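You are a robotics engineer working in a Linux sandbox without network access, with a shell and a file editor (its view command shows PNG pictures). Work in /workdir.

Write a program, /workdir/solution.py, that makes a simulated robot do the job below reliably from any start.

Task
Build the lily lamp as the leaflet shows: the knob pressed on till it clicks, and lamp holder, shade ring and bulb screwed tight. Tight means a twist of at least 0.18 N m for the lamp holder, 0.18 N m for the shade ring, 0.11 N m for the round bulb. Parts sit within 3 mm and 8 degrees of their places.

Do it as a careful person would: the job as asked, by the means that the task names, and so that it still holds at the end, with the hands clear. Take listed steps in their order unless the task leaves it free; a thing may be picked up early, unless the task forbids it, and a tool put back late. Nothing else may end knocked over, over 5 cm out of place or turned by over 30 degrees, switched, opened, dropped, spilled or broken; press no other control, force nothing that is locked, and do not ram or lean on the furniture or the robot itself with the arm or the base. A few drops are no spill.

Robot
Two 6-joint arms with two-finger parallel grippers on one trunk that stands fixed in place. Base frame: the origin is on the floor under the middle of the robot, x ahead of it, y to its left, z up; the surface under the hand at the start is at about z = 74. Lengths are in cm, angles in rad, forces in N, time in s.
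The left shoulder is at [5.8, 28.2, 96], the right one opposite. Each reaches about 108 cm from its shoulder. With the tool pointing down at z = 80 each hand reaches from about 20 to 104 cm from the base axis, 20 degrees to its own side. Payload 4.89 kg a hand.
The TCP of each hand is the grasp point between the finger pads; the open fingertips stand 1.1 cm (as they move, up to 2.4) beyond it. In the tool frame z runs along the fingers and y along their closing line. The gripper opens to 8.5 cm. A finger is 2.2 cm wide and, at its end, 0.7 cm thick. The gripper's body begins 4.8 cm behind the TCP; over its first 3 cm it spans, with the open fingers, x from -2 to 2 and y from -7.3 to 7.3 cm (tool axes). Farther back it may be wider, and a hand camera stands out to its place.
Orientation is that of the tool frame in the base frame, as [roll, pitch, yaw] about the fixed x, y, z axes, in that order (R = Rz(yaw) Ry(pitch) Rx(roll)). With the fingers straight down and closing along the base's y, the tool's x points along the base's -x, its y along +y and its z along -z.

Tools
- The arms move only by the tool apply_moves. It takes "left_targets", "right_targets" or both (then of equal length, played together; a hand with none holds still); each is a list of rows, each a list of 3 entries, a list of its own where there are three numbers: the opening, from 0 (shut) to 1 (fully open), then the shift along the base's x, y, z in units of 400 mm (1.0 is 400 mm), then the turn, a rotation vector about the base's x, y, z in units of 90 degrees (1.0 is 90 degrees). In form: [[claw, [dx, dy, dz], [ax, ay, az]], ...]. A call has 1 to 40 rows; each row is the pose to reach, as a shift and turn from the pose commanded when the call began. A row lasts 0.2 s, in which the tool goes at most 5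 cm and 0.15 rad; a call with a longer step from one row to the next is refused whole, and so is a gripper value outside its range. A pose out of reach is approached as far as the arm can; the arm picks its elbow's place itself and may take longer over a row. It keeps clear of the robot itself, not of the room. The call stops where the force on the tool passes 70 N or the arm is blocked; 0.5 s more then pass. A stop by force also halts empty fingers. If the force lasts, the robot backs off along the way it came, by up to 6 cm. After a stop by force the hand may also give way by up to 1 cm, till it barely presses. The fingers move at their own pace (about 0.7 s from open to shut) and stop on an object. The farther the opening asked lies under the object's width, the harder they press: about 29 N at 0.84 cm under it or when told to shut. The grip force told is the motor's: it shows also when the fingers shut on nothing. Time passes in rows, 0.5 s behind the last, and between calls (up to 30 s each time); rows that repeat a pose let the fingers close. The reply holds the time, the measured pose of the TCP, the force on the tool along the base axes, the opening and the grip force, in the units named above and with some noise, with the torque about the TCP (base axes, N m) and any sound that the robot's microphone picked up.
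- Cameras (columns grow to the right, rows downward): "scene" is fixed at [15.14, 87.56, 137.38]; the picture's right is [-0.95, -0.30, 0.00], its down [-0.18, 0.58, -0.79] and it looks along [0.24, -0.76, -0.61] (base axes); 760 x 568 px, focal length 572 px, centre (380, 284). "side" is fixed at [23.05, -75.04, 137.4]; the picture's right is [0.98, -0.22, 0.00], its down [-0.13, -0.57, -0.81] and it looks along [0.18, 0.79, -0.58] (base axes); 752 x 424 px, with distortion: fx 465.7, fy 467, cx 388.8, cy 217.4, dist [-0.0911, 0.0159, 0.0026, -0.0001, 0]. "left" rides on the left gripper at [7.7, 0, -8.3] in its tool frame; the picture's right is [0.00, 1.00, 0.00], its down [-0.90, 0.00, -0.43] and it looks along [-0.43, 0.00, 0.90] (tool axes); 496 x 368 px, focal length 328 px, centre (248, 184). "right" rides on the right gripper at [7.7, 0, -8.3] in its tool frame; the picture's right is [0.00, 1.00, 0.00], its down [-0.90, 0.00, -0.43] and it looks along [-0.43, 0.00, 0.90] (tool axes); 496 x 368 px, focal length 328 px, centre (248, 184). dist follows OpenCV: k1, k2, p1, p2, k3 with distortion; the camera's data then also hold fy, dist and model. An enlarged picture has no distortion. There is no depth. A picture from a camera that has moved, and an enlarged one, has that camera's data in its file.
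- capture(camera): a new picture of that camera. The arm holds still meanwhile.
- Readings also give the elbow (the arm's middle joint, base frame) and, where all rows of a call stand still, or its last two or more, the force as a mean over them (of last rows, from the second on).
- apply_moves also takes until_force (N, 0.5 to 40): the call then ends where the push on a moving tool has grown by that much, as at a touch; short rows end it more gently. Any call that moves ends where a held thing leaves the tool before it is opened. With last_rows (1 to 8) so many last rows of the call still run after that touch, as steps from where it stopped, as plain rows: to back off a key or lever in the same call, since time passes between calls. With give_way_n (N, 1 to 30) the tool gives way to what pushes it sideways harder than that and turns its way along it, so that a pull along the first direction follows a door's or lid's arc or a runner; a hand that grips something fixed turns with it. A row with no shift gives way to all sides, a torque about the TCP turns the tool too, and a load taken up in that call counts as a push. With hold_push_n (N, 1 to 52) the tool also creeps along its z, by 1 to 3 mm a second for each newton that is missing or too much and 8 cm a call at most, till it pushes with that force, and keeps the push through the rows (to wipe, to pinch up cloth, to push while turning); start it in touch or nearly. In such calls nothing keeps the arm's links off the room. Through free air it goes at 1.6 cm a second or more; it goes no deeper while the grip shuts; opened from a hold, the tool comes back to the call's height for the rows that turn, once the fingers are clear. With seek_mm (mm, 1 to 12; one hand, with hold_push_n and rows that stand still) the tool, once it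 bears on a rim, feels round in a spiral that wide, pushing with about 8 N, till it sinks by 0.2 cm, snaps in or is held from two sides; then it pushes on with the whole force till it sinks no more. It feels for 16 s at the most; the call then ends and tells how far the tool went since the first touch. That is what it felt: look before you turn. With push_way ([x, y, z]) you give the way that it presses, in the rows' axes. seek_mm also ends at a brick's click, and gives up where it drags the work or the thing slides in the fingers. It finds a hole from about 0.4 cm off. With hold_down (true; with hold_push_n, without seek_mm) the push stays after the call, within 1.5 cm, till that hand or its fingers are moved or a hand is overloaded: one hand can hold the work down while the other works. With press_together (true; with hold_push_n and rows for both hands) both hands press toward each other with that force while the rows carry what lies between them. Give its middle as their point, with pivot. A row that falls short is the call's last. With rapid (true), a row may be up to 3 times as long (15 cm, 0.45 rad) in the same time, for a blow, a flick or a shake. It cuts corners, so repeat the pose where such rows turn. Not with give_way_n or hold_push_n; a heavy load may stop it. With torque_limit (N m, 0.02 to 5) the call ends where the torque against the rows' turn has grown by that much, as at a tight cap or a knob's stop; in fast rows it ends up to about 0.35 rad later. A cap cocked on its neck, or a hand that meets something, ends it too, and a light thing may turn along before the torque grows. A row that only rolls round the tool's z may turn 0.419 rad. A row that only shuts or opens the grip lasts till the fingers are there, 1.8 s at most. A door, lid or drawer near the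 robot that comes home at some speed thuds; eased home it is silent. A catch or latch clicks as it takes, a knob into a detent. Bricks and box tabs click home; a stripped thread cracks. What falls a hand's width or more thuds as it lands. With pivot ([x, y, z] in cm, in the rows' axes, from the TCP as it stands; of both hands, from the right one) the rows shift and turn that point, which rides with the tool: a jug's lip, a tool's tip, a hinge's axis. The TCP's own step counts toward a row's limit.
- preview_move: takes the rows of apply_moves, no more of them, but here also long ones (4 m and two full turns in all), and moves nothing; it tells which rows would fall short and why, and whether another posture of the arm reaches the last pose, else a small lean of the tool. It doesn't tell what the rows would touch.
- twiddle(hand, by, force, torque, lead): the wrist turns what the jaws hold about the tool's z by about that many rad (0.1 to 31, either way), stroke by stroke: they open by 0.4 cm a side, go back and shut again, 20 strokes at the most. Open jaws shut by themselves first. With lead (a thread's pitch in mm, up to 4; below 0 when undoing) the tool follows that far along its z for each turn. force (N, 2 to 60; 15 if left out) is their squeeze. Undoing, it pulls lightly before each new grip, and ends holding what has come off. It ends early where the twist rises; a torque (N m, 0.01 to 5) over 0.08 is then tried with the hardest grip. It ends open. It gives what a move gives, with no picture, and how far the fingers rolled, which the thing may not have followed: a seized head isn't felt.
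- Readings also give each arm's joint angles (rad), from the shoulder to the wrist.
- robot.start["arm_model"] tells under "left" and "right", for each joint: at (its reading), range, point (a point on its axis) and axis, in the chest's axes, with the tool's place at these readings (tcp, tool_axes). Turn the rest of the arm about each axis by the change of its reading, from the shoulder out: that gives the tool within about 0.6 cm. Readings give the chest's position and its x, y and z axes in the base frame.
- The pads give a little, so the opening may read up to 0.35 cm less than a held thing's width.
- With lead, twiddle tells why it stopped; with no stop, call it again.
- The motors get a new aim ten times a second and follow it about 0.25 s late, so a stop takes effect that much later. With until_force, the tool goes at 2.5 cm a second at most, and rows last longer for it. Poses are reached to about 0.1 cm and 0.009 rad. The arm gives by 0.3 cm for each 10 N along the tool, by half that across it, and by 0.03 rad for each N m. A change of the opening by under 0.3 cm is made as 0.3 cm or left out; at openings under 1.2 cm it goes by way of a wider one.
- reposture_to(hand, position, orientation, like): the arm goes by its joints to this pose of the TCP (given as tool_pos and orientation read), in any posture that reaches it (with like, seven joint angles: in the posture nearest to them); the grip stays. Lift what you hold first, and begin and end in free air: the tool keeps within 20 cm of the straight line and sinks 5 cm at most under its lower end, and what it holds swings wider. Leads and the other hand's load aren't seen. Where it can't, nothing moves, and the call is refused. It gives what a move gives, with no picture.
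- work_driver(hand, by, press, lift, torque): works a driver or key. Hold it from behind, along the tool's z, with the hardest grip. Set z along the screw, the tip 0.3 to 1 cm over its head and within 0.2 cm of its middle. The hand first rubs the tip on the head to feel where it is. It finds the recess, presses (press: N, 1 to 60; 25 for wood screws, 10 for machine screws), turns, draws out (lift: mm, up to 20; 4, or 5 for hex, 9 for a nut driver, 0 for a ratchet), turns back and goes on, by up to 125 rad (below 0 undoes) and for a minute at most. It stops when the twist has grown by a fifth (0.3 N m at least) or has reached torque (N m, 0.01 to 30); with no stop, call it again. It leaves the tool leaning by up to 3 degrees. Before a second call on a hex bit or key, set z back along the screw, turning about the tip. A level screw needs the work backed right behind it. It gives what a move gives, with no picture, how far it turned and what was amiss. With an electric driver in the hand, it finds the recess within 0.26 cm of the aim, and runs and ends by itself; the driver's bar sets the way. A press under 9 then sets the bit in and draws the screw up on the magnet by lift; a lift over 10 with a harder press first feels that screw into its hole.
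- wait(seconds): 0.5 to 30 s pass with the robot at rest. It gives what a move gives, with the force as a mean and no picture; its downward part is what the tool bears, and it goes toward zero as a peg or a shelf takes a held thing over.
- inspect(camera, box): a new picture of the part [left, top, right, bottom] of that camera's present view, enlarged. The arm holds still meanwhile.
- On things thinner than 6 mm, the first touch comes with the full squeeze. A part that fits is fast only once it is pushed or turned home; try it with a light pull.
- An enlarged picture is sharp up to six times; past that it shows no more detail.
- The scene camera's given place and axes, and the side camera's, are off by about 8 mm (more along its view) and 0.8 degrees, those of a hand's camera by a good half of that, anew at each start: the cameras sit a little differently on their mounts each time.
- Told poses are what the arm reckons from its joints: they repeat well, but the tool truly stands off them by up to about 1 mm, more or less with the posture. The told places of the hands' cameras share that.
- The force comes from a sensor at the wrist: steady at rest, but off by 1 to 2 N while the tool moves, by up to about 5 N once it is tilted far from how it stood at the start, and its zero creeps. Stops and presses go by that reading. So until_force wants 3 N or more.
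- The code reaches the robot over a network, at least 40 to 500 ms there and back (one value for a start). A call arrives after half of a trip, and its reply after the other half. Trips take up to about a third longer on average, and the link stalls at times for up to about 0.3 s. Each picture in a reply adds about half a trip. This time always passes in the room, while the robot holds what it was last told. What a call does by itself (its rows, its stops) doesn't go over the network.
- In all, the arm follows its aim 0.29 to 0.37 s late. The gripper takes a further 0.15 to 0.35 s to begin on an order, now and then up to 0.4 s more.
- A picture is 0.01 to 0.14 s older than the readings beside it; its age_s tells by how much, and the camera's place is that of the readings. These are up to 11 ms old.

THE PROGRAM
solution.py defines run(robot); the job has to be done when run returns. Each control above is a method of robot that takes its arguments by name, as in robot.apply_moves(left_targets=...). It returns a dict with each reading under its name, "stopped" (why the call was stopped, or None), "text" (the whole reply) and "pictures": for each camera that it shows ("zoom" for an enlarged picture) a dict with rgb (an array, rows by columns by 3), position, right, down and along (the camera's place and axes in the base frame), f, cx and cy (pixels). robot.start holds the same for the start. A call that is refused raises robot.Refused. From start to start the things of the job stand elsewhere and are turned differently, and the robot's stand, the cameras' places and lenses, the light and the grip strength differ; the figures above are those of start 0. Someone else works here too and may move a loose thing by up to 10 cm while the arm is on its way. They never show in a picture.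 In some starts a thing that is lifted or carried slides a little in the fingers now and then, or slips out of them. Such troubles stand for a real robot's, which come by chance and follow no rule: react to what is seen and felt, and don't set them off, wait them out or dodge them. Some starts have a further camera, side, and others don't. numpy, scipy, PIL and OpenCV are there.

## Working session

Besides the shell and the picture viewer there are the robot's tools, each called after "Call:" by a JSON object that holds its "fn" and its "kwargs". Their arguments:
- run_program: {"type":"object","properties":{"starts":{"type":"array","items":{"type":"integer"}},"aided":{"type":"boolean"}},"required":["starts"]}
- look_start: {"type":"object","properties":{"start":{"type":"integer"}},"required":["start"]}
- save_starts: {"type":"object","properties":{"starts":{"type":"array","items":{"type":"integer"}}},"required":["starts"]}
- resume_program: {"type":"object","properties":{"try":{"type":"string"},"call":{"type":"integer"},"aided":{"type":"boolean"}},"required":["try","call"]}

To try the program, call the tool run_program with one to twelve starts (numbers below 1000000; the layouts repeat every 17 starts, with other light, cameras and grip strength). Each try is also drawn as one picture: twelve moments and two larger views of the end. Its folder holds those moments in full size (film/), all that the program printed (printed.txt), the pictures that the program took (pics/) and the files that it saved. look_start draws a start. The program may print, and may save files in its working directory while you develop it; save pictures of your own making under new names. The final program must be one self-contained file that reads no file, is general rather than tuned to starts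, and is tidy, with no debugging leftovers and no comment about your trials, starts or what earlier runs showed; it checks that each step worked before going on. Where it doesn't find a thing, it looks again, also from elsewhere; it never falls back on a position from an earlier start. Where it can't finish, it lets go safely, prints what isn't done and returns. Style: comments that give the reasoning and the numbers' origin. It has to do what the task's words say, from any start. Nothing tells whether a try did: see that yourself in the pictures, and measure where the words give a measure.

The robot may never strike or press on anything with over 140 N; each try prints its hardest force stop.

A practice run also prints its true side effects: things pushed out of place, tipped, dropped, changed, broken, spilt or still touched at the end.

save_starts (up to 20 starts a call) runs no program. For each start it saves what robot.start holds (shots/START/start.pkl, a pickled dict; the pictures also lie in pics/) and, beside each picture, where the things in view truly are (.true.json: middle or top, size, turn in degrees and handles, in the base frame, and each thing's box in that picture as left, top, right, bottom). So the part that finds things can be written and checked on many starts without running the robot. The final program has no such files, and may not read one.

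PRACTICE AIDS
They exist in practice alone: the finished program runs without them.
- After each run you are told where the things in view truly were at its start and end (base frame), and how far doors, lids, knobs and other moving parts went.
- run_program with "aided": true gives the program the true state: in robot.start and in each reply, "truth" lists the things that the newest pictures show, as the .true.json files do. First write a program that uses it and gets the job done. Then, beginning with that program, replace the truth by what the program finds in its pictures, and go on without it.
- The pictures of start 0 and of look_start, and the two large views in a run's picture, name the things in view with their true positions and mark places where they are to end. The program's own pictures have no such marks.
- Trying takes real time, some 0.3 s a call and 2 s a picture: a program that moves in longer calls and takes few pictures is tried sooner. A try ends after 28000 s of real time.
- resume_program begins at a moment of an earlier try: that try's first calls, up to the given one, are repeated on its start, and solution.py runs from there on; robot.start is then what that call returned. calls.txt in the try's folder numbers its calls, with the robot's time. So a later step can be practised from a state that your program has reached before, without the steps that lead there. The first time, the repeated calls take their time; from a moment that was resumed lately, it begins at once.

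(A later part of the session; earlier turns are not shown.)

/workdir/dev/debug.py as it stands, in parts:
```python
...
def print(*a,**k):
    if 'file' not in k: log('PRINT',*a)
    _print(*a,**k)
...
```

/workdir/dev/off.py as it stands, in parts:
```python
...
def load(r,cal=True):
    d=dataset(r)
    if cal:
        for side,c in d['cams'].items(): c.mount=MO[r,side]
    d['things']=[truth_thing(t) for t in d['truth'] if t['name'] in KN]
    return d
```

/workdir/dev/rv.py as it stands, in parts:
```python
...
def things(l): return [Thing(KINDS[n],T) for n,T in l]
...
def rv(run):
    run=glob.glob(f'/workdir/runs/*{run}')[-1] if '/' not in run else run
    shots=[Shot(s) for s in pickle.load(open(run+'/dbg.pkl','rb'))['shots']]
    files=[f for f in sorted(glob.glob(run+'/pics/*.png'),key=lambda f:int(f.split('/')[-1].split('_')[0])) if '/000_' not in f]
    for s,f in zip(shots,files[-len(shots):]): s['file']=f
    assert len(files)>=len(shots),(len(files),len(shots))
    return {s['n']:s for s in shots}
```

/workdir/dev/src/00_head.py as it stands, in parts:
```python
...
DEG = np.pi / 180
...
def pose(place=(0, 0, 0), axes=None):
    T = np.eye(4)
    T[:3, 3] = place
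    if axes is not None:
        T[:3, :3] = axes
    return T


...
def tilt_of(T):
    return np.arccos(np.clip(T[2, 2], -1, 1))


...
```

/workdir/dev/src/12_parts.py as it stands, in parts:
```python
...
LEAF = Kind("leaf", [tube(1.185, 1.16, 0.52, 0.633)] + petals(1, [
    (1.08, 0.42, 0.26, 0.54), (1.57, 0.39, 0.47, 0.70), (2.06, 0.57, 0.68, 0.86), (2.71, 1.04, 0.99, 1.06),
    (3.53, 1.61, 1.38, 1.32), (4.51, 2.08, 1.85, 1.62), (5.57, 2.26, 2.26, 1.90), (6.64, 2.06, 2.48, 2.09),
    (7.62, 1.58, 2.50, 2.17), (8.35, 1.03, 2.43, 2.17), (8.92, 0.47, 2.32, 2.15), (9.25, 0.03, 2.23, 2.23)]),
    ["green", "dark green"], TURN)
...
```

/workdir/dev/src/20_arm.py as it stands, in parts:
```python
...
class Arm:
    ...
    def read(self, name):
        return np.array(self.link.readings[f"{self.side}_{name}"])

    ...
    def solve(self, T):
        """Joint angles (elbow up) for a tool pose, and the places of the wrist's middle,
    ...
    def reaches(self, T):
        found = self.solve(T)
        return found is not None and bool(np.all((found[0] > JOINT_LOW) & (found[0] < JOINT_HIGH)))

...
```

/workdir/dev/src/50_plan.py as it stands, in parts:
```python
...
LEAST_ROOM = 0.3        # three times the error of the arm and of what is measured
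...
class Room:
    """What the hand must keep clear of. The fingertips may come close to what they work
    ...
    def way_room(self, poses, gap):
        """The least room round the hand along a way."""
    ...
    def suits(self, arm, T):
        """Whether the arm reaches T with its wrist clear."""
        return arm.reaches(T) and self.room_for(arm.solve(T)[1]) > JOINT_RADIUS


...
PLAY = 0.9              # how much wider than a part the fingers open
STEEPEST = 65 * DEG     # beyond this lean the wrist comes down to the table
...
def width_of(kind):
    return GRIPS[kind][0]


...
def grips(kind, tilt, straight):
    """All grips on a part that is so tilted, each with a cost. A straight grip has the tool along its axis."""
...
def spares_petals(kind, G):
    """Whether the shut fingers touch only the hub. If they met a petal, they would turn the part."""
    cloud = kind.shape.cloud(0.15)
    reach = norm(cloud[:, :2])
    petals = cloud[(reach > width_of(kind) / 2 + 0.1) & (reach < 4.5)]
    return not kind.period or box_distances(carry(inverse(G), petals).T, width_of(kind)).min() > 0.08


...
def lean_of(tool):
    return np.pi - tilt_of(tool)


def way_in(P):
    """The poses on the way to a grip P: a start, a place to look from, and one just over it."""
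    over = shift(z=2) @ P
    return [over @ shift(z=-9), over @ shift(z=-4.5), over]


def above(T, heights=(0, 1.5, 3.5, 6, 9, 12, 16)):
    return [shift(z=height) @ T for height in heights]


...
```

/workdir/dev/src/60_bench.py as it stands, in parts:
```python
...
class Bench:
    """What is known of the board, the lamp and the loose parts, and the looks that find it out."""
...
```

```bash
cd /workdir && grep -v -e "fit measure" -e agreement -e fit_lamp runs/018_start20/log.txt | cut -c1-700
```

```text
 187    0.0   take leaf left [32.55 34.5  76.15] lean 20 20 cost 1.30
 190  501.9     fit take worth 0.85 shift [ 0.04 -0.    0.  ] turn [ 0.    0.   -0.04]
 193  513.6   took gap 2.42
 195  517.2   load moved [-0.02 -0.01 -0.02] [-0.15  1.64  0.3 ] old err [-0.01  0.06  0.06] tilt 0/1 yawerr 0.2 new err [ 0.    0.02 -0.04] tilt 2/1 yawerr -0.2
 196  517.2   aim moved [-0.03  0.  ] -0.15 err [ 0.06 -0.04  0.  ] tilt 0/0 yawerr 0.1
 200  523.4 OFF (0, 0) [-0.9 -0.7  0.6] [ 0.1  -0.13 -0.04]
 201  525.2   step 0 [ 0.01 -0.03 15.02] F [ 0.7 -0.1  0.1] M [-0.01, 0.06, 0.04]
 202  527.0   step 1 [ 0.01 -0.03 15.02] F [ 0.7 -0.2  0.1] M [0.0, 0.07, 0.02]
 203  528.7   step 2 [ 0.04 -0.05 14.91] F [-0.1  0.   0.1] M [-0.01, -0.04, 0.0]
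 204  530.5   step 3 [ 0.01 -0.04 14.82] F [-0.1  0.3 -0.1] M [-0.04, -0.03, 0.02]
 205  532.3   step 4 [ 0.03 -0.05 14.71] F [-0.1  0.1  0.1] M [-0.03, -0.03, 0.02]
 206  534.0   step 5 [ 0.03 -0.05 14.71] F [-0.1  0.3 -0.1] M [-0.04, -0.02, 0.02]
 207  535.8   step 6 [ 0.03 -0.06 14.61] F [ 0.  -0.1  0.1] M [0.0, -0.02, 0.01]
 208  537.6   step 7 [ 0.01 -0.04 14.5 ] F [ 0.  -0.2 -0.1] M [0.03, -0.01, 0.0]
 209  539.3   step 8 [ 0.01 -0.03 14.5 ] F [ 0.4 -0.3 -0.3] M [0.03, 0.04, 0.01]
 210  541.1   step 9 [ 0.04 -0.04 14.41] F [ 0.4 -0.4 -0.4] M [0.07, 0.06, 0.01]
 211  542.9   step 10 [ 0.   -0.04 14.3 ] F [ 0.3 -0.5 -0.3] M [0.07, 0.04, 0.01]
 212  544.6   step 11 [ 0.   -0.03 14.3 ] F [ 0.2 -0.3 -0.2] M [0.05, 0.01, 0.01]
 216  550.3 OFF (0.12, 0) [-1.  -0.6 -0.3] [ 0.12 -0.13 -0.05]
 217  552.0   step 0 [ 0.03  0.06 15.11] F [0.2 0.1 0.1] M [-0.03, 0.02, 0.02]
 218  553.8   step 1 [ 0.03  0.05 15.02] F [0.1 0.  0.3] M [-0.02, -0.01, 0.02]
 219  555.6   step 2 [ 0.04 -0.02 14.92] F [0.1 0.  0.5] M [-0.03, -0.01, 0.02]
 220  557.3   step 3 [ 0.04 -0.02 14.92] F [ 0.1 -0.2  0.8] M [-0.01, -0.01, 0.02]
 221  559.1   step 4 [ 0.05 -0.04 14.81] F [0.1 0.1 0.6] M [-0.04, -0.01, 0.04]
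 222  560.9   step 5 [ 0.07 -0.03 14.74] F [0.4 0.3 0.3] M [-0.04, 0.07, 0.05]
 223  562.6   step 6 [ 0.04 -0.03 14.62] F [0.3 0.2 0.2] M [-0.05, 0.04, 0.04]
 224  564.4   step 7 [ 0.04 -0.03 14.62] F [0.2 0.3 0.3] M [-0.06, 0.03, 0.04]
 225  566.2   step 8 [ 0.02 -0.05 14.52] F [0.4 0.7 0.3] M [-0.12, 0.05, 0.05]
 226  567.9   step 9 [ 0.03 -0.02 14.42] F [0.3 0.4 0.4] M [-0.08, 0.05, 0.04]
 227  569.7   step 10 [ 0.03 -0.02 14.42] F [0.5 0.3 0.4] M [-0.07, 0.08, 0.04]
 228  571.5   step 11 [ 0.03 -0.02 14.32] F [0.4 0.4 0.7] M [-0.09, 0.05, 0.04]
 232  577.1 OFF (0, -0.2) [-1.2 -0.3  0. ] [ 0.06 -0.15 -0.03]
 233  578.9   step 0 [ 0.05 -0.13 15.04] F [ 0.7 -0.2  0.1] M [0.02, 0.09, 0.02]
 234  580.7   step 1 [ 0.03 -0.13 14.94] F [ 0.7 -0.1 -0.2] M [0.02, 0.09, 0.01]
 235  582.4   step 2 [ 0.04 -0.1  14.86] F [0.  0.7 1.4] M [0.02, 0.03, 0.0]
 236  584.2   step 3 [ 0.03 -0.08 14.84] F [-0.3  0.9  2.7] M [0.07, 0.05, -0.01]
 237  586.0   step 4 [ 0.03 -0.07 14.83] F [-1.   3.5  3.8] M [0.11, -0.01, -0.02]
 238  587.7   step 5 [ 0.03 -0.08 14.82] F [-0.9  4.2  6.1] M [0.15, 0.08, 0.0]
 239  589.5   step 6 [ 0.03 -0.08 14.78] F [-1.6  4.5  8.6] M [0.19, 0.08, -0.01]
 240  591.3   step 7 [-0.01 -0.09 14.48] F [-0.5  2.9  1. ] M [0.19, -0.01, -0.03]
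 241  593.0   step 8 [-0.01 -0.1  14.45] F [-0.2  2.8  0.8] M [0.17, 0.03, -0.02]
 242  594.8   step 9 [ 0.04 -0.11 14.33] F [0.1 2.5 0.9] M [0.21, 0.05, -0.03]
 243  596.6   step 10 [ 0.03 -0.13 14.31] F [0.  2.3 0.4] M [0.21, 0.04, -0.03]
 244  598.4   step 11 [ 0.02 -0.09 14.14] F [-0.1  2.4  0.8] M [0.21, 0.02, -0.03]
 244  598.4 t: 598.4
left_tool_pos: [49.31, 9.66, 91.85]
left_orientation: [3.136, -0.326, 2.45]
left_contact_force: [-1.3, 2.1, 0.8]
left_mean force: [-1.23, 2.16, 1.01]
left_moment: [0.27, -0.13, -0.06]
left_finger_gap: 2.42
left_grasp_force: 43.9
left_joint angles: [0.431, 0.38, 0.0, 1.655, 1.719, 1.658, -0.248]
left_elbow: [20.1, 34.79, 135.49]
right_tool_pos: [42.0, -57.96, 112.0]
right_orientation: [-3.138, 0.004, 2.379]
right_contact_force: [0.7, -0.3, -0.2]
right_mean force: [0.82, -0.34, -0.26]
right_moment: [0.07, 0.14, -0.01]
right_finger_gap: 3.04
right_grasp_force: 0.1
right_joint angles: [-0.763, -0.291, 0.0, 1.876, 1.588, 1.574, 0.0]
right_elbow: [-2.31, -33.1, 136.69]
left joints allow a turn about the tool's z of: [2.793, -3.316]
chest position: [0.01, 0.02, 96.01]
chest axes: [[1.0, 0.0, 0.0], [0.0, 1.0, -0.0001], [0.0, 0.0001, 1.0]]
 248  620.3   stopped stopped in row 3 (left hand): it sank and bears again, or is held from two sides; the commanded pose is now the measured one
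 248  620.3 SEEK (0, 0) 18.00 [-0.01  0.02  9.04] [-0.1 -1.3  0.5] t: 620.3 | left_tool_pos: [49.31, 9.79, 86.75] | left_orientation: [-3.134, -0.33, 2.445] | left_contact_force: [-0.1, -1.3, 0.5] | left_mean force: [-1.02, -0.57, 1.79] | left_moment: [0.09, -0.07, -0.03] | left_finger_gap: 2.42 | left_grasp_force: 43.8 | left_joint angles: [0.426, 0.442, 0.0, 1.714, 1.834, 1.651, -0.257] | left_elbow: [22.31, 33.9, 134.42] | right_tool_pos: [42.01, -57.96, 111.99] | right_orientation: [-3.138, 0.004, 2.379] | right_contact_force: [0.8, -0.3, -0.3] | right_mean force: [0.79, -0.42, -0.2
 253  627.8   load moved [-0.  0. -0.] [-0.02  0.5   0.07] old err [ 0.07 -0.   -0.02] tilt 0/1 yawerr -0.5 new err [ 0.07 -0.01 -0.05] tilt 1/1 yawerr -0.6
 254  627.8   aim moved [ 0.02 -0.03] -0.00 err [0.07 0.03 0.  ] tilt 0/0 yawerr 0.1
 258  642.3 SEEK (0.12, 0) 10.00 [ 0.03 -0.01  9.72] [-0.7 -0.6  0.5] t: 642.3 | left_tool_pos: [49.32, 9.75, 87.43] | left_orientation: [-3.142, -0.312, 2.449] | left_contact_force: [-0.7, -0.6, 0.5] | left_mean force: [-1.17, -0.81, 0.59] | left_moment: [0.1, -0.12, -0.03] | left_finger_gap: 2.42 | left_grasp_force: 43.9 | left_joint angles: [0.426, 0.424, 0.0, 1.721, 1.843, 1.653, -0.255] | left_elbow: [21.61, 34.07, 134.69] | right_tool_pos: [42.0, -57.97, 111.99] | right_orientation: [-3.138, 0.004, 2.379] | right_contact_force: [0.8, -0.4, -0.2] | right_mean force: [0.65, -0.39, -0.1
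 263  649.5   load moved [-0. -0. -0.] [ 0.02  0.35 -0.11] old err [ 0.04  0.01 -0.02] tilt 0/1 yawerr -0.2 new err [ 0.05  0.01 -0.05] tilt 0/1 yawerr -0.0
 264  649.5   aim moved [ 0.01 -0.01] 0.11 err [0.08 0.02 0.  ] tilt 0/0 yawerr 0.2
 268  664.0 SEEK (0, -0.2) 9.90 [ 0.01 -0.04  9.8 ] [-1.1 -0.8  0.3] t: 664.0 | left_tool_pos: [49.32, 9.72, 87.51] | left_orientation: [-3.14, -0.311, 2.458] | left_contact_force: [-1.1, -0.8, 0.3] | left_mean force: [-0.79, -0.49, 0.57] | left_moment: [0.12, -0.15, -0.03] | left_finger_gap: 2.42 | left_grasp_force: 43.7 | left_joint angles: [0.424, 0.422, 0.0, 1.721, 1.841, 1.648, -0.248] | left_elbow: [21.6, 34.2, 134.81] | right_tool_pos: [42.0, -57.97, 111.99] | right_orientation: [-3.138, 0.004, 2.379] | right_contact_force: [0.8, -0.5, -0.1] | right_mean force: [0.77, -0.37, -0.16]
 273  671.3   load moved [0. 0. 0.] [ 0.   -0.92  0.07] old err [ 0.09  0.01 -0.07] tilt 0/2 yawerr 0.1 new err [ 0.07  0.02 -0.01] tilt 1/2 yawerr 0.0
 274  671.3   aim moved [0.01 0.01] -0.09 err [0.1  0.03 0.  ] tilt 0/0 yawerr 0.1
 278  686.6 SEEK (-0.3, 0) 10.80 [-0.05 -0.01  9.93] [-0.8 -0.7 -0.2] t: 686.6 | left_tool_pos: [49.27, 9.73, 87.64] | left_orientation: [3.138, -0.319, 2.452] | left_contact_force: [-0.8, -0.7, -0.2] | left_mean force: [-0.1, -1.1, 0.84] | left_moment: [0.12, -0.12, -0.02] | left_finger_gap: 2.42 | left_grasp_force: 44.1 | left_joint angles: [0.428, 0.424, 0.0, 1.714, 1.829, 1.655, -0.25] | left_elbow: [21.57, 34.1, 134.7] | right_tool_pos: [42.0, -57.97, 111.99] | right_orientation: [-3.138, 0.004, 2.379] | right_contact_force: [0.8, -0.7, 0.1] | right_mean force: [0.93, -0.56, 0.08] | rig
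 283  693.9   load moved [-0.  0. -0.] [-0.02  0.73  0.09] old err [0.07 0.05 0.01] tilt 0/0 yawerr 0.1 new err [ 0.08  0.04 -0.03] tilt 1/0 yawerr 0.0
 284  693.9   aim moved [-0.02 -0.01] -0.03 err [0.08 0.02 0.  ] tilt 0/0 yawerr 0.1
 284  693.9 END []
```

```bash
cd /workdir && for s in 19 26; do grep -A32 "mount 7" runs/017_start$s/log.txt | grep -v -e agreement -e fit_lamp | cut -c1-260; done; for s in 20 21 25 27 28 29; do grep -e ramp runs/017_start$s/log.txt | cut -c1-250; done; grep -h "fit confirm" runs/017_*/log.txt | awk '{print $6}' | sort | head -8 | tr '\n' ' '
```

```text
 238  628.3 == mount 7 lamp holder
 238  628.3   take lamp holder left [32.77 13.15 77.36] lean 0 0 cost 0.38
 241  633.6     fit take worth 0.80 shift [ 0.02 -0.02  0.  ] turn [ 0.    0.01 -0.85]
 244  645.9   took gap 2.81
 246  651.9     fit measure_load worth 0.77 shift [ 0.01 -0.02  0.02] turn [-0.15 -0.02 -3.04]
 246  651.9   load moved [ 0. -0.  0.] [-0.1   0.14  3.04] old err [-0.01  0.06 -0.01] tilt 1/1 new err [-0.01  0.06 -0.01] tilt 1/1
 247  651.9   aim moved [ 0.03 -0.07] -0.10 err [-0.03  0.05  0.  ] tilt 0/0 yawerr 1.0
 249  657.0     feel True (4, 0.1) bottom [ 0.02  0.01 14.66] F [-0.1  0.6  0.1]
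 249  657.0 == screw
 250  667.8     turn False roll 2.75 z 19.11 F [-0.3  0.1  5.5] M [0.09 0.07 0.03] gap 2.81
 256  687.3     turn False roll 2.75 z 18.88 F [1.  0.3 2.9] M [0.05 0.09 0.03] gap 2.81
 262  708.5     turn False roll 2.75 z 18.88 F [ 0.2 -0.4  2.6] M [0.11 0.06 0.02] gap 2.81
 268  727.6     turn False roll 2.74 z 18.90 F [-0.4  0.7  4.6] M [-0.02  0.1   0.03] gap 2.81
 274  745.2     turn True roll 0.33 z 18.88 F [-0.1 -0.9  0.5] M [ 0.08 -0.04 -0.09] gap 2.81
 295  771.8     ramp [0.1  0.1  0.09 0.11 0.13 0.14 0.16 0.15 0.18 0.2  0.21 0.24 0.29]
 301  784.7   sight left moved [-0.02  0.03] -0.99 err [-0.05  0.08  0.  ] tilt 0/0 yawerr -0.0
 301  784.7     fit confirm worth 0.69 shift [ 0.   -0.01  0.  ] turn [ 0.06  0.09 -0.22]
 301  784.7   confirm err [-0.05  0.08  0.06] tilt 0/0
 301  784.7 == mount 8 large whorl
 301  784.7   take large whorl left [45.96 36.55 76.7 ] lean 0 0 cost 0.58
 304  791.8     fit take worth 0.80 shift [-0.02  0.01  0.  ] turn [ 0.01 -0.01  0.02]
 307  804.5   took gap 4.09
 309  808.5     fit measure_load worth 0.64 shift [-0.02 -0.02 -0.04] turn [ 0.07 -0.13 -0.09]
 309  808.5     fit measure_load worth 0.64 shift [ 0.41  0.23 -0.04] turn [ 0.06 -0.12 -0.08]
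 309  808.5     fit measure_load worth 0.65 shift [-0.02 -0.02  0.45] turn [ 0.07 -0.11 -0.08]
 309  808.5     fit measure_load worth 0.64 shift [ 0.1   0.05 -0.03] turn [-4.2   7.3  -0.12]
 309  808.5     fit measure_load worth 0.64 shift [-0.02 -0.02 -0.05] turn [ 0.06 -0.1   6.78]
 309  808.5     fit measure_load worth 0.32 shift [-0.06 -0.04  0.02] turn [ 1.19 -2.1   0.52]
 309  808.5     fit measure_load worth 0.64 shift [-0.46 -0.27 -0.05] turn [ 0.07 -0.13 -0.09]
 254  621.6 == mount 7 lamp holder
 254  621.6   take lamp holder left [45.69  3.2  77.36] lean 0 0 cost 0.40
 257  626.2     fit take worth 0.78 shift [-0.03  0.01  0.  ] turn [-0.    0.   -0.69]
 260  638.2   took gap 2.79
 262  642.6     fit measure_load worth 0.75 shift [ 0.04 -0.02  0.04] turn [-0.3  -0.22 -1.23]
 262  642.6   load moved [ 0.01 -0.01  0.  ] [-0.05  0.38  1.23] old err [ 0.07 -0.01  0.03] tilt 1/1 new err [ 0.09 -0.01  0.03] tilt 1/1
 263  642.6   aim moved [ 0.01 -0.01] -0.10 err [0.03 0.03 0.  ] tilt 0/0 yawerr 0.8
 265  647.4     feel True (4, 0.1) bottom [-0.05 -0.02 14.69] F [-1.4 -0.4  0.6]
 265  647.4 == screw
 266  656.1     turn False roll 2.75 z 19.16 F [-1.4  0.7  2.8] M [-0.07 -0.1   0.03] gap 2.79
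 272  674.2     turn False roll 2.75 z 18.84 F [-3.8  2.4  2.3] M [-0.14 -0.1   0.03] gap 2.79
 278  692.4     turn False roll 2.74 z 18.93 F [-2.9  0.3  4.5] M [-0.09 -0.18  0.04] gap 2.79
 284  710.7     turn False roll 2.75 z 18.86 F [-1.8  1.3  4.8] M [-0.1  -0.18  0.04] gap 2.79
 290  726.4     turn True roll 0.45 z 18.95 F [-0.8  0.4  1.1] M [-0.05 -0.17 -0.1 ] gap 2.79
 309  749.9     ramp [0.13 0.12 0.13 0.16 0.18 0.18 0.21 0.21 0.22 0.28 0.28]
 315  762.2   sight left moved [ 0.05 -0.02] -0.45 err [0.08 0.01 0.  ] tilt 0/0 yawerr 0.3
 315  762.2     fit confirm worth 0.67 shift [ 0.   -0.01 -0.02] turn [-0.07  0.2   1.13]
 315  762.2   confirm err [0.08 0.01 0.06] tilt 0/0
 315  762.2 == mount 8 large whorl
 315  762.2   take large whorl left [61.08 31.59 76.7 ] lean 0 0 cost 0.58
 318  769.1     fit take worth 0.80 shift [-0.02 -0.02 -0.  ] turn [-0.01 -0.01  0.05]
 321  781.8   took gap 4.07
 323  785.8     fit measure_load worth 0.60 shift [ 0.   -0.01 -0.01] turn [-0.19 -0.09 -0.07]
 323  785.8     fit measure_load worth 0.60 shift [ 0.44 -0.26 -0.01] turn [-0.18 -0.08 -0.06]
 323  785.8     fit measure_load worth 0.60 shift [ 0.01 -0.02  0.48] turn [-0.19 -0.07 -0.07]
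 323  785.8     fit measure_load worth 0.60 shift [ 0.13 -0.08 -0.  ] turn [ 3.98  7.38 -0.11]
 323  785.8     fit measure_load worth 0.60 shift [ 0.   -0.01 -0.01] turn [-0.15 -0.07  6.81]
 323  785.8     fit measure_load worth 0.26 shift [-0.01  0.   -0.  ] turn [-0.32 -0.58  0.08]
 323  785.8     fit measure_load worth 0.60 shift [-0.43  0.23 -0.01] turn [-0.19 -0.1  -0.07]
 432 1045.3     ramp [0.1  0.11 0.1  0.12 0.16 0.16 0.17 0.19 0.2  0.23 0.25 0.31]
 288  720.0     ramp [0.13 0.13 0.12 0.14 0.14 0.17 0.16 0.2  0.21 0.21 0.29 0.29]
 296  768.7     ramp [0.14 0.15 0.14 0.16 0.17 0.18 0.19 0.22 0.24 0.26 0.28 0.29 0.31]
 436 1149.9     ramp [0.11 0.12 0.13 0.17 0.18 0.19 0.22 0.22 0.26]
 306  837.2     ramp [0.14 0.14 0.16 0.18 0.18 0.17 0.2  0.24 0.26 0.27 0.28 0.32 0.35]
 308  717.5     ramp [0.08 0.07 0.1  0.09 0.11 0.11 0.15 0.15 0.18 0.2  0.22 0.17 0.25 0.3 ]
0.52 0.55 0.59 0.60 0.60 0.61 0.62 0.62 
```

```bash
cd /workdir && cat dev/rv.py dev/off.py | head -80; grep -e examine -e "==" -e PRINT runs/017_start22/log.txt | cut -c1-170 | head -24
```

```text
# review helpers: python -i or exec; rv(run) -> shots with views
import glob,sys,pickle,time,json
for f in sorted(glob.glob('/workdir/dev/src/*.py')): exec(compile(open(f).read(),f,'exec'))
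exec(open('/workdir/dev/vis.py').read())
_s=open('/workdir/dev/debug.py').read()
exec(_s[_s.index('KN='):_s.index('class DBG')]); exec(_s[_s.index('def box_mid'):_s.index('_call=Link.call')])
def things(l): return [Thing(KINDS[n],T) for n,T in l]
class Shot(dict):
    def view(s):
        cam=Camera(); vars(cam).update(s['state']['cams'][s['side']])
        rgb=cv2.imread(s['file'])[...,::-1]
        return View(cam,dict(rgb=rgb,f=s['f'],cx=s['c'][0],cy=s['c'][1]),s['tool'],s['gap'])
    @property
    def lamp(s): return assembled(s['state']['foot'],things(s['state']['mounted']))
    @property
    def loose(s): return things(s['state']['loose'])
    @property
    def board(s): return s['state']['board']
    @property
    def fixtures(s): return [Thing(k,s.board@T) for k,T in FIXTURES]
    @property
    def held(s):
        l=s['state']['loads'][s['side']]; return l and Thing(KINDS[l[0]],s['tool']@l[1])
def rv(run):
    run=glob.glob(f'/workdir/runs/*{run}')[-1] if '/' not in run else run
    shots=[Shot(s) for s in pickle.load(open(run+'/dbg.pkl','rb'))['shots']]
    files=[f for f in sorted(glob.glob(run+'/pics/*.png'),key=lambda f:int(f.split('/')[-1].split('_')[0])) if '/000_' not in f]
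    for s,f in zip(shots,files[-len(shots):]): s['file']=f
    assert len(files)>=len(shots),(len(files),len(shots))
    return {s['n']:s for s in shots}
# offline: load modules + datasets
import glob,sys
for f in sorted(glob.glob('dev/src/*.py')): exec(compile(open(f).read(),f,'exec'))
exec(open('dev/vis.py').read())
MO=pickle.load(open('dev/mounts.pkl','rb'))
KN={'stem sleeve':SLEEVE,'stem leaf':LEAF,'green star calyx':CALYX,'large petal whorl':LARGE,'medium petal whorl':MEDIUM,'small petal whorl':SMALL,'lamp holder':HOLDER,'shade ring':RING,'round bulb':BULB,'dimmer knob':KNOB,'lamp foot':FOOT}
def truth_thing(t):
    k=KN[t['name']]; c=np.array(t['centre'],float); y=t['yaw']*DEG; h=t['size'][2]
    if k is BULB: R=rot((0,0,y))@rot((0,-t['tilt']*DEG,0))
    elif k is SLEEVE and t['tilt']>80: R=rot((0,0,y))@rot((np.pi/2,0,0))
    else: R=rot((0,0,y))
    th=Thing(k,pose(c-R@[{LEAF:4.05,CALYX:0.52}.get(k,0),0,h/2],R)); th.t=t; return th
def load(r,cal=True):
    d=dataset(r)
    if cal:
        for side,c in d['cams'].items(): c.mount=MO[r,side]
    d['things']=[truth_thing(t) for t in d['truth'] if t['name'] in KN]
    return d
  30   79.5 == take_stock
  49  134.7 examine leaf [23.07 44.44 77.38] -> [21.97 44.99 74.74] tilt 36 err [-0.06  0.02 -0.03] tilt 36/36 yawerr 4.4
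  53  146.0 examine sleeve [34.2  42.46 76.28] -> [34.2  42.5  76.29] tilt 0 err [ 0.   -0.   -0.01] tilt 0/0
  57  153.5 examine large whorl [45.95 31.79 76.67] -> [45.98 31.82 76.7 ] tilt 0 err [ 0.08  0.02 -0.  ] tilt 0/0 yawerr -0.4
  61  162.9 examine leaf [25.43 18.52 76.13] -> [25.45 18.51 76.15] tilt 0 err [0.06 0.02 0.  ] tilt 0/0 yawerr -0.3
  65  171.8 examine calyx [51.71 14.15 75.44] -> [51.7  14.2  75.48] tilt 0 err [-0.01 -0.03  0.  ] tilt 0/0 yawerr -0.4
  69  180.1 examine shade ring [32.27  9.06 75.5 ] -> [32.27  9.07 75.49] tilt 0 err [-0.03 -0.03 -0.01] tilt 0/0
  73  189.6 examine bulb [25.55  8.   76.83] -> [25.66  7.97 76.53] tilt 71 err [ 0.06 -0.03  0.03] tilt 71/71
  78  206.0 examine sleeve [34.09 -0.82 76.27] -> [34.08 -0.86 76.29] tilt 0 err [-0.02 -0.06 -0.01] tilt 0/0
  82  212.9 examine sleeve [25.88 -1.52 76.27] -> [25.92 -1.49 76.29] tilt 0 err [ 0.02  0.01 -0.01] tilt 0/0
  86  223.4 examine lamp holder [ 24.06 -11.44  77.35] -> [ 24.08 -11.43  77.36] tilt 0 err [-0.02 -0.03  0.06] tilt 0/0
  90  233.3 examine medium whorl [ 47.77 -18.21  77.05] -> [ 47.74 -18.17  77.03] tilt 0 err [-0.06  0.03  0.  ] tilt 0/0 yawerr -0.1
  94  242.9 examine knob [ 28.02 -30.16  75.7 ] -> [ 28.03 -30.11  75.69] tilt 0 err [ 0.03 -0.01 -0.01] tilt 0/0
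  98  251.8 examine small whorl [ 47.67 -36.55  77.18] -> [ 47.68 -36.56  77.18] tilt 0 err [-0.02  0.04  0.  ] tilt 0/0 yawerr -0.2
  98  251.8 == mount 0 knob
 115  298.6 == mount 1 sleeve
 139  364.6 == mount 2 leaf
 158  412.4 == mount 3 sleeve
 182  472.1 == mount 4 leaf
 182  472.1 PRINT Setback: the leaf can't be taken as it lies.
 182  472.1 == take_stock
 201  529.4 examine leaf [22.63 44.64 76.31] -> [21.92 45.   74.68] tilt 35 err [-0.01  0.02 -0.08] tilt 35/36 yawerr 4.7
 205  539.9 examine large whorl [45.98 31.78 76.69] -> [45.99 31.81 76.7 ] tilt 0 err [0.09 0.01 0.  ] tilt 0/0 yawerr -0.3
 209  547.9 examine calyx [51.7  14.16 75.44] -> [51.71 14.19 75.48] tilt 0 err [ 0.   -0.04 -0.  ] tilt 0/0 yawerr -0.4
```

View /workdir/runs/017_start22/film.png

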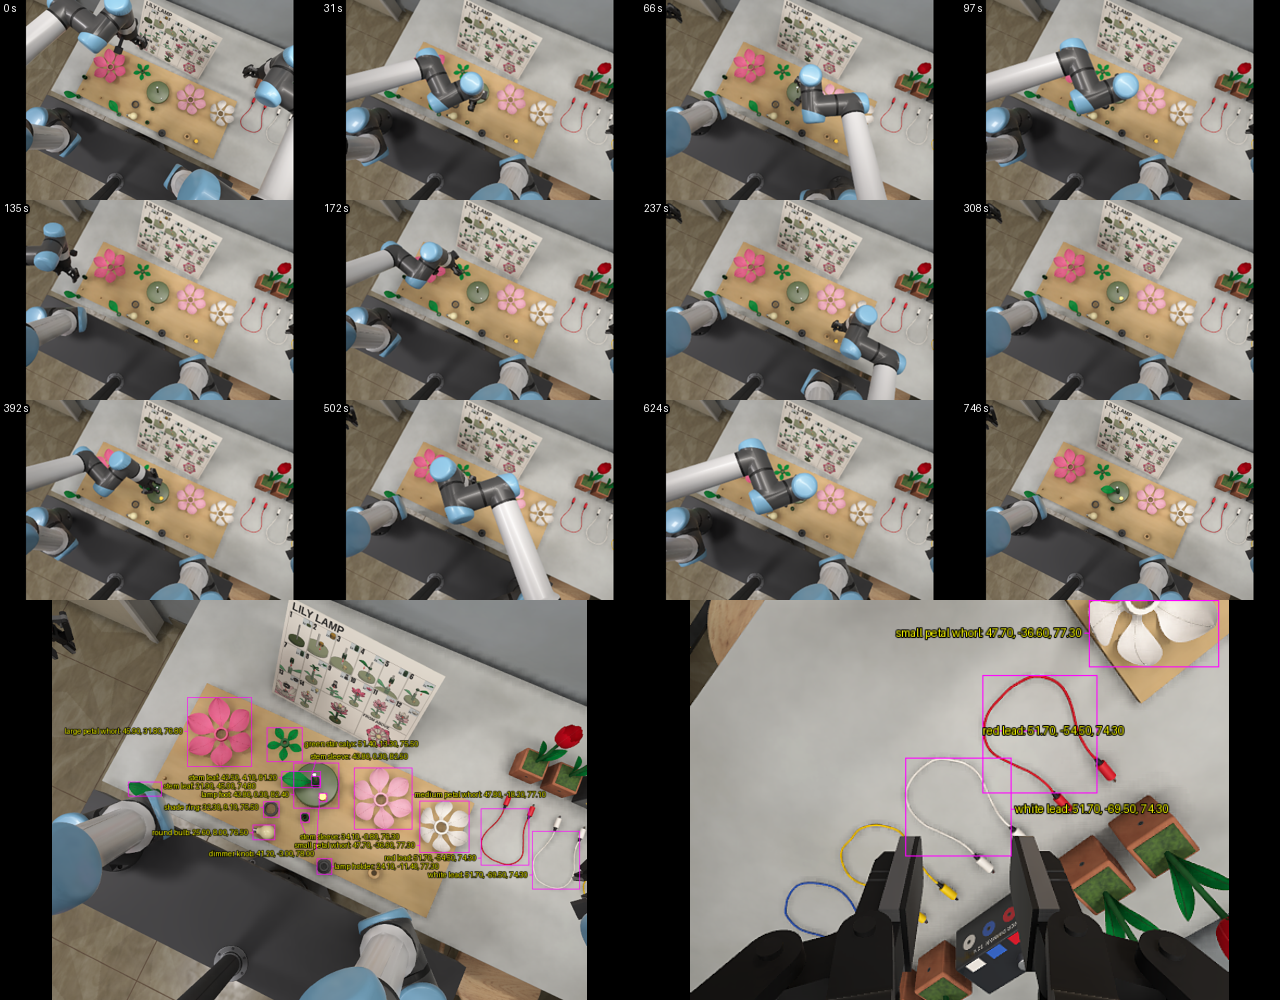

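```bash
cd /workdir && export OMP_NUM_THREADS=1 && cat > dev/t22.py <<'EOF'
exec(open('/workdir/dev/rv.py').read())
np.set_printoptions(precision=2,suppress=True)
class FakeLink:
    readings={f'{s}_{k}':v for s in('left','right') for k,v in dict(grasp_force=0,finger_gap=3).items()}
def bench_of(s):
    b=Bench(FakeLink()); b.board,b.foot=s['board'],s['foot']; b.mounted,b.loose=things(s['mounted']),things(s['loose']); return b
EOF
cat > /tmp/a.py <<'EOF'
exec(open('/workdir/dev/t22.py').read())
st=pickle.load(open('runs/017_start22/dbg.pkl','rb'))['states']; b=bench_of(st[182])
th=[t for t in b.loose if t.kind is LEAF][0]; print(th.pose, b.board)
rest=[o for o in b.loose if o is not th]
room=Room(b.board,[th],rest+b.lamp+b.fixtures)
import collections; C=collections.Counter(); gap=width_of(LEAF)+PLAY
for cost,G in grips(LEAF,tilt_of(th.pose),False):
    P=th.pose@G
    if lean_of(P)>STEEPEST or lean_of(G)>STEEPEST: C['steep']+=1; continue
    if not spares_petals(LEAF,G): C['petals']+=1; continue
    path=way_in(P)+above(way_in(P)[0],(4,8,13))
    r=room.way_room([P]+path,gap)
    if r<LEAST_ROOM: C['room']+=1; continue
    for arm in b.hands:
        ok=[arm.reaches(X) for X in [P]+path]; su=[room.suits(arm,X) for X in [P]+path]
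        s=arm.solve(P)
        if arm.side=='left': print(arm.side,'lean %.0f/%.0f'%(lean_of(P)/DEG,lean_of(G)/DEG),P[:3,2],'slope %.2f'%P[2,1],'room %.2f'%r,np.int_(ok),np.int_(su),s and s[0])
print(C)
EOF
python /tmp/a.py | tail -70
```

```text
[[-0.05 -0.83 -0.56 22.89]
 [ 0.97 -0.18  0.17 40.87]
 [-0.24 -0.53  0.81 74.7 ]
 [ 0.    0.    0.    1.  ]] [[ 1.    0.    0.   40.83]
 [-0.    1.    0.    0.34]
 [ 0.    0.    1.   74.9 ]
 [ 0.    0.    0.    1.  ]]
left lean 28/50 [ 0.    0.46 -0.89] slope -0.34 room 1.58 [0 0 0 0 1 1 1] [0 0 0 0 0 0 1] [-0.03  0.17  3.01  3.2   2.05 -2.35]
left lean 28/50 [ 0.    0.46 -0.89] slope -0.34 room 1.44 [0 0 0 0 1 1 1] [0 0 0 0 0 1 1] [-0.03  0.13  3.01  3.17  2.05 -2.34]
left lean 35/60 [-0.12  0.56 -0.82] slope -0.34 room 2.47 [0 1 0 0 1 1 1] [0 0 0 0 0 0 1] [ 0.11  0.12  2.86  2.76  2.15 -2.59]
left lean 35/60 [-0.12  0.56 -0.82] slope -0.34 room 2.67 [0 1 0 0 1 1 1] [0 0 0 0 0 1 1] [ 0.11  0.1   2.87  2.75  2.15 -2.59]
left lean 13/40 [ 0.03  0.23 -0.97] slope -0.20 room 0.89 [0 0 0 0 1 1 1] [0 0 0 0 0 1 1] [-0.52 -0.4   3.1   2.84  1.76 -2.03]
left lean 13/40 [ 0.03  0.23 -0.97] slope -0.20 room 0.76 [0 0 0 0 1 1 1] [0 0 0 0 0 1 1] [-0.53 -0.54  3.09  2.69  1.76 -2.02]
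left lean 20/50 [-0.12  0.32 -0.94] slope -0.20 room 2.87 [0 1 0 0 1 1 1] [0 0 0 0 0 1 1] [-0.24 -0.12  2.96  2.79  1.91 -2.35]
left lean 20/50 [-0.12  0.32 -0.94] slope -0.20 room 3.02 [0 1 0 0 1 1 1] [0 0 0 0 0 1 1] [-0.24 -0.16  2.96  2.76  1.91 -2.34]
left lean 28/60 [-0.26  0.4  -0.88] slope -0.20 room 2.61 [0 1 1 0 1 1 1] [0 1 1 0 1 1 1] [-0.09 -0.01  2.82  2.56  2.   -2.56]
left lean 28/60 [-0.26  0.4  -0.88] slope -0.20 room 2.83 [0 1 1 0 1 1 1] [0 1 1 0 1 1 1] [-0.09 -0.03  2.82  2.55  2.   -2.56]
left lean 3/36 [ 0.02  0.05 -1.  ] slope -0.06 room 1.49 [0 0 0 0 1 1 1] [0 0 0 0 0 1 1] [-0.89 -1.22  3.04  1.86  1.59 -1.88]
left lean 3/36 [ 0.02  0.05 -1.  ] slope -0.06 room 1.35 [0 0 0 0 1 1 1] [0 0 0 0 0 1 1] [-0.91 -1.29  3.03  1.79  1.59 -1.86]
left lean 5/40 [-0.05  0.08 -1.  ] slope -0.06 room 2.69 [0 0 0 0 1 1 1] [0 0 0 0 0 1 1] [-0.7  -0.64  3.03  2.4   1.67 -2.07]
left lean 5/40 [-0.05  0.08 -1.  ] slope -0.06 room 2.55 [0 0 0 0 1 1 1] [0 0 0 0 0 1 1] [-0.71 -0.7   3.02  2.33  1.66 -2.06]
left lean 15/50 [-0.21  0.14 -0.97] slope -0.06 room 2.87 [0 1 0 0 1 1 1] [0 0 0 0 0 1 1] [-0.44 -0.24  2.91  2.53  1.79 -2.35]
left lean 15/50 [-0.21  0.14 -0.97] slope -0.06 room 3.02 [0 1 0 0 1 1 1] [0 0 0 0 0 1 1] [-0.45 -0.27  2.91  2.51  1.79 -2.34]
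left lean 25/60 [-0.37  0.2  -0.91] slope -0.06 room 2.81 [0 1 1 0 1 1 1] [0 1 1 0 1 1 1] [-0.3  -0.07  2.78  2.4   1.87 -2.53]
left lean 25/60 [-0.37  0.2  -0.91] slope -0.06 room 3.04 [0 1 1 0 1 1 1] [0 1 1 0 1 1 1] [-0.3  -0.09  2.78  2.39  1.87 -2.52]
left lean 16/50 [-0.27 -0.05 -0.96] slope 0.10 room 2.55 [0 1 0 0 1 1 1] [0 0 0 0 1 1 1] [-0.65 -0.28  2.87  2.33  1.69 -2.33]
left lean 25/60 [-0.43 -0.02 -0.9 ] slope 0.10 room 2.69 [0 1 1 0 1 1 1] [0 1 1 0 1 1 1] [-0.5  -0.09  2.75  2.26  1.76 -2.49]
left lean 35/60 [-0.12  0.56 -0.82] slope 0.34 room 1.34 [0 1 0 0 1 1 1] [0 0 0 0 0 0 1] [0.11 0.12 2.86 2.76 2.15 0.55]
left lean 35/60 [-0.12  0.56 -0.82] slope 0.34 room 1.20 [0 1 0 0 1 1 1] [0 0 0 0 0 1 1] [0.11 0.1  2.87 2.75 2.15 0.55]
left lean 28/60 [-0.26  0.4  -0.88] slope 0.20 room 2.13 [0 1 1 0 1 1 1] [0 1 1 0 1 1 1] [-0.09 -0.01  2.82  2.56  2.    0.58]
left lean 28/60 [-0.26  0.4  -0.88] slope 0.20 room 1.99 [0 1 1 0 1 1 1] [0 1 1 0 1 1 1] [-0.09 -0.03  2.82  2.55  2.    0.58]
left lean 25/60 [-0.37  0.2  -0.91] slope 0.06 room 2.80 [0 1 1 0 1 1 1] [0 1 1 0 1 1 1] [-0.3  -0.07  2.78  2.4   1.87  0.61]
left lean 25/60 [-0.37  0.2  -0.91] slope 0.06 room 2.66 [0 1 1 0 1 1 1] [0 1 1 0 1 1 1] [-0.3  -0.09  2.78  2.39  1.87  0.62]
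left lean 15/50 [-0.21  0.14 -0.97] slope 0.06 room 0.66 [0 1 0 0 1 1 1] [0 0 0 0 0 1 1] [-0.44 -0.24  2.91  2.53  1.79  0.8 ]
left lean 15/50 [-0.21  0.14 -0.97] slope 0.06 room 0.52 [0 1 0 0 1 1 1] [0 0 0 0 0 1 1] [-0.45 -0.27  2.91  2.51  1.79  0.8 ]
left lean 25/60 [-0.43 -0.02 -0.9 ] slope -0.10 room 2.69 [0 1 1 0 1 1 1] [0 1 1 0 1 1 1] [-0.5  -0.09  2.75  2.26  1.76  0.65]
left lean 16/50 [-0.27 -0.05 -0.96] slope -0.10 room 0.86 [0 1 0 0 1 1 1] [0 0 0 0 1 1 1] [-0.65 -0.28  2.87  2.33  1.69  0.81]
Counter({'steep': 1208, 'room': 322, 'petals': 216})
```

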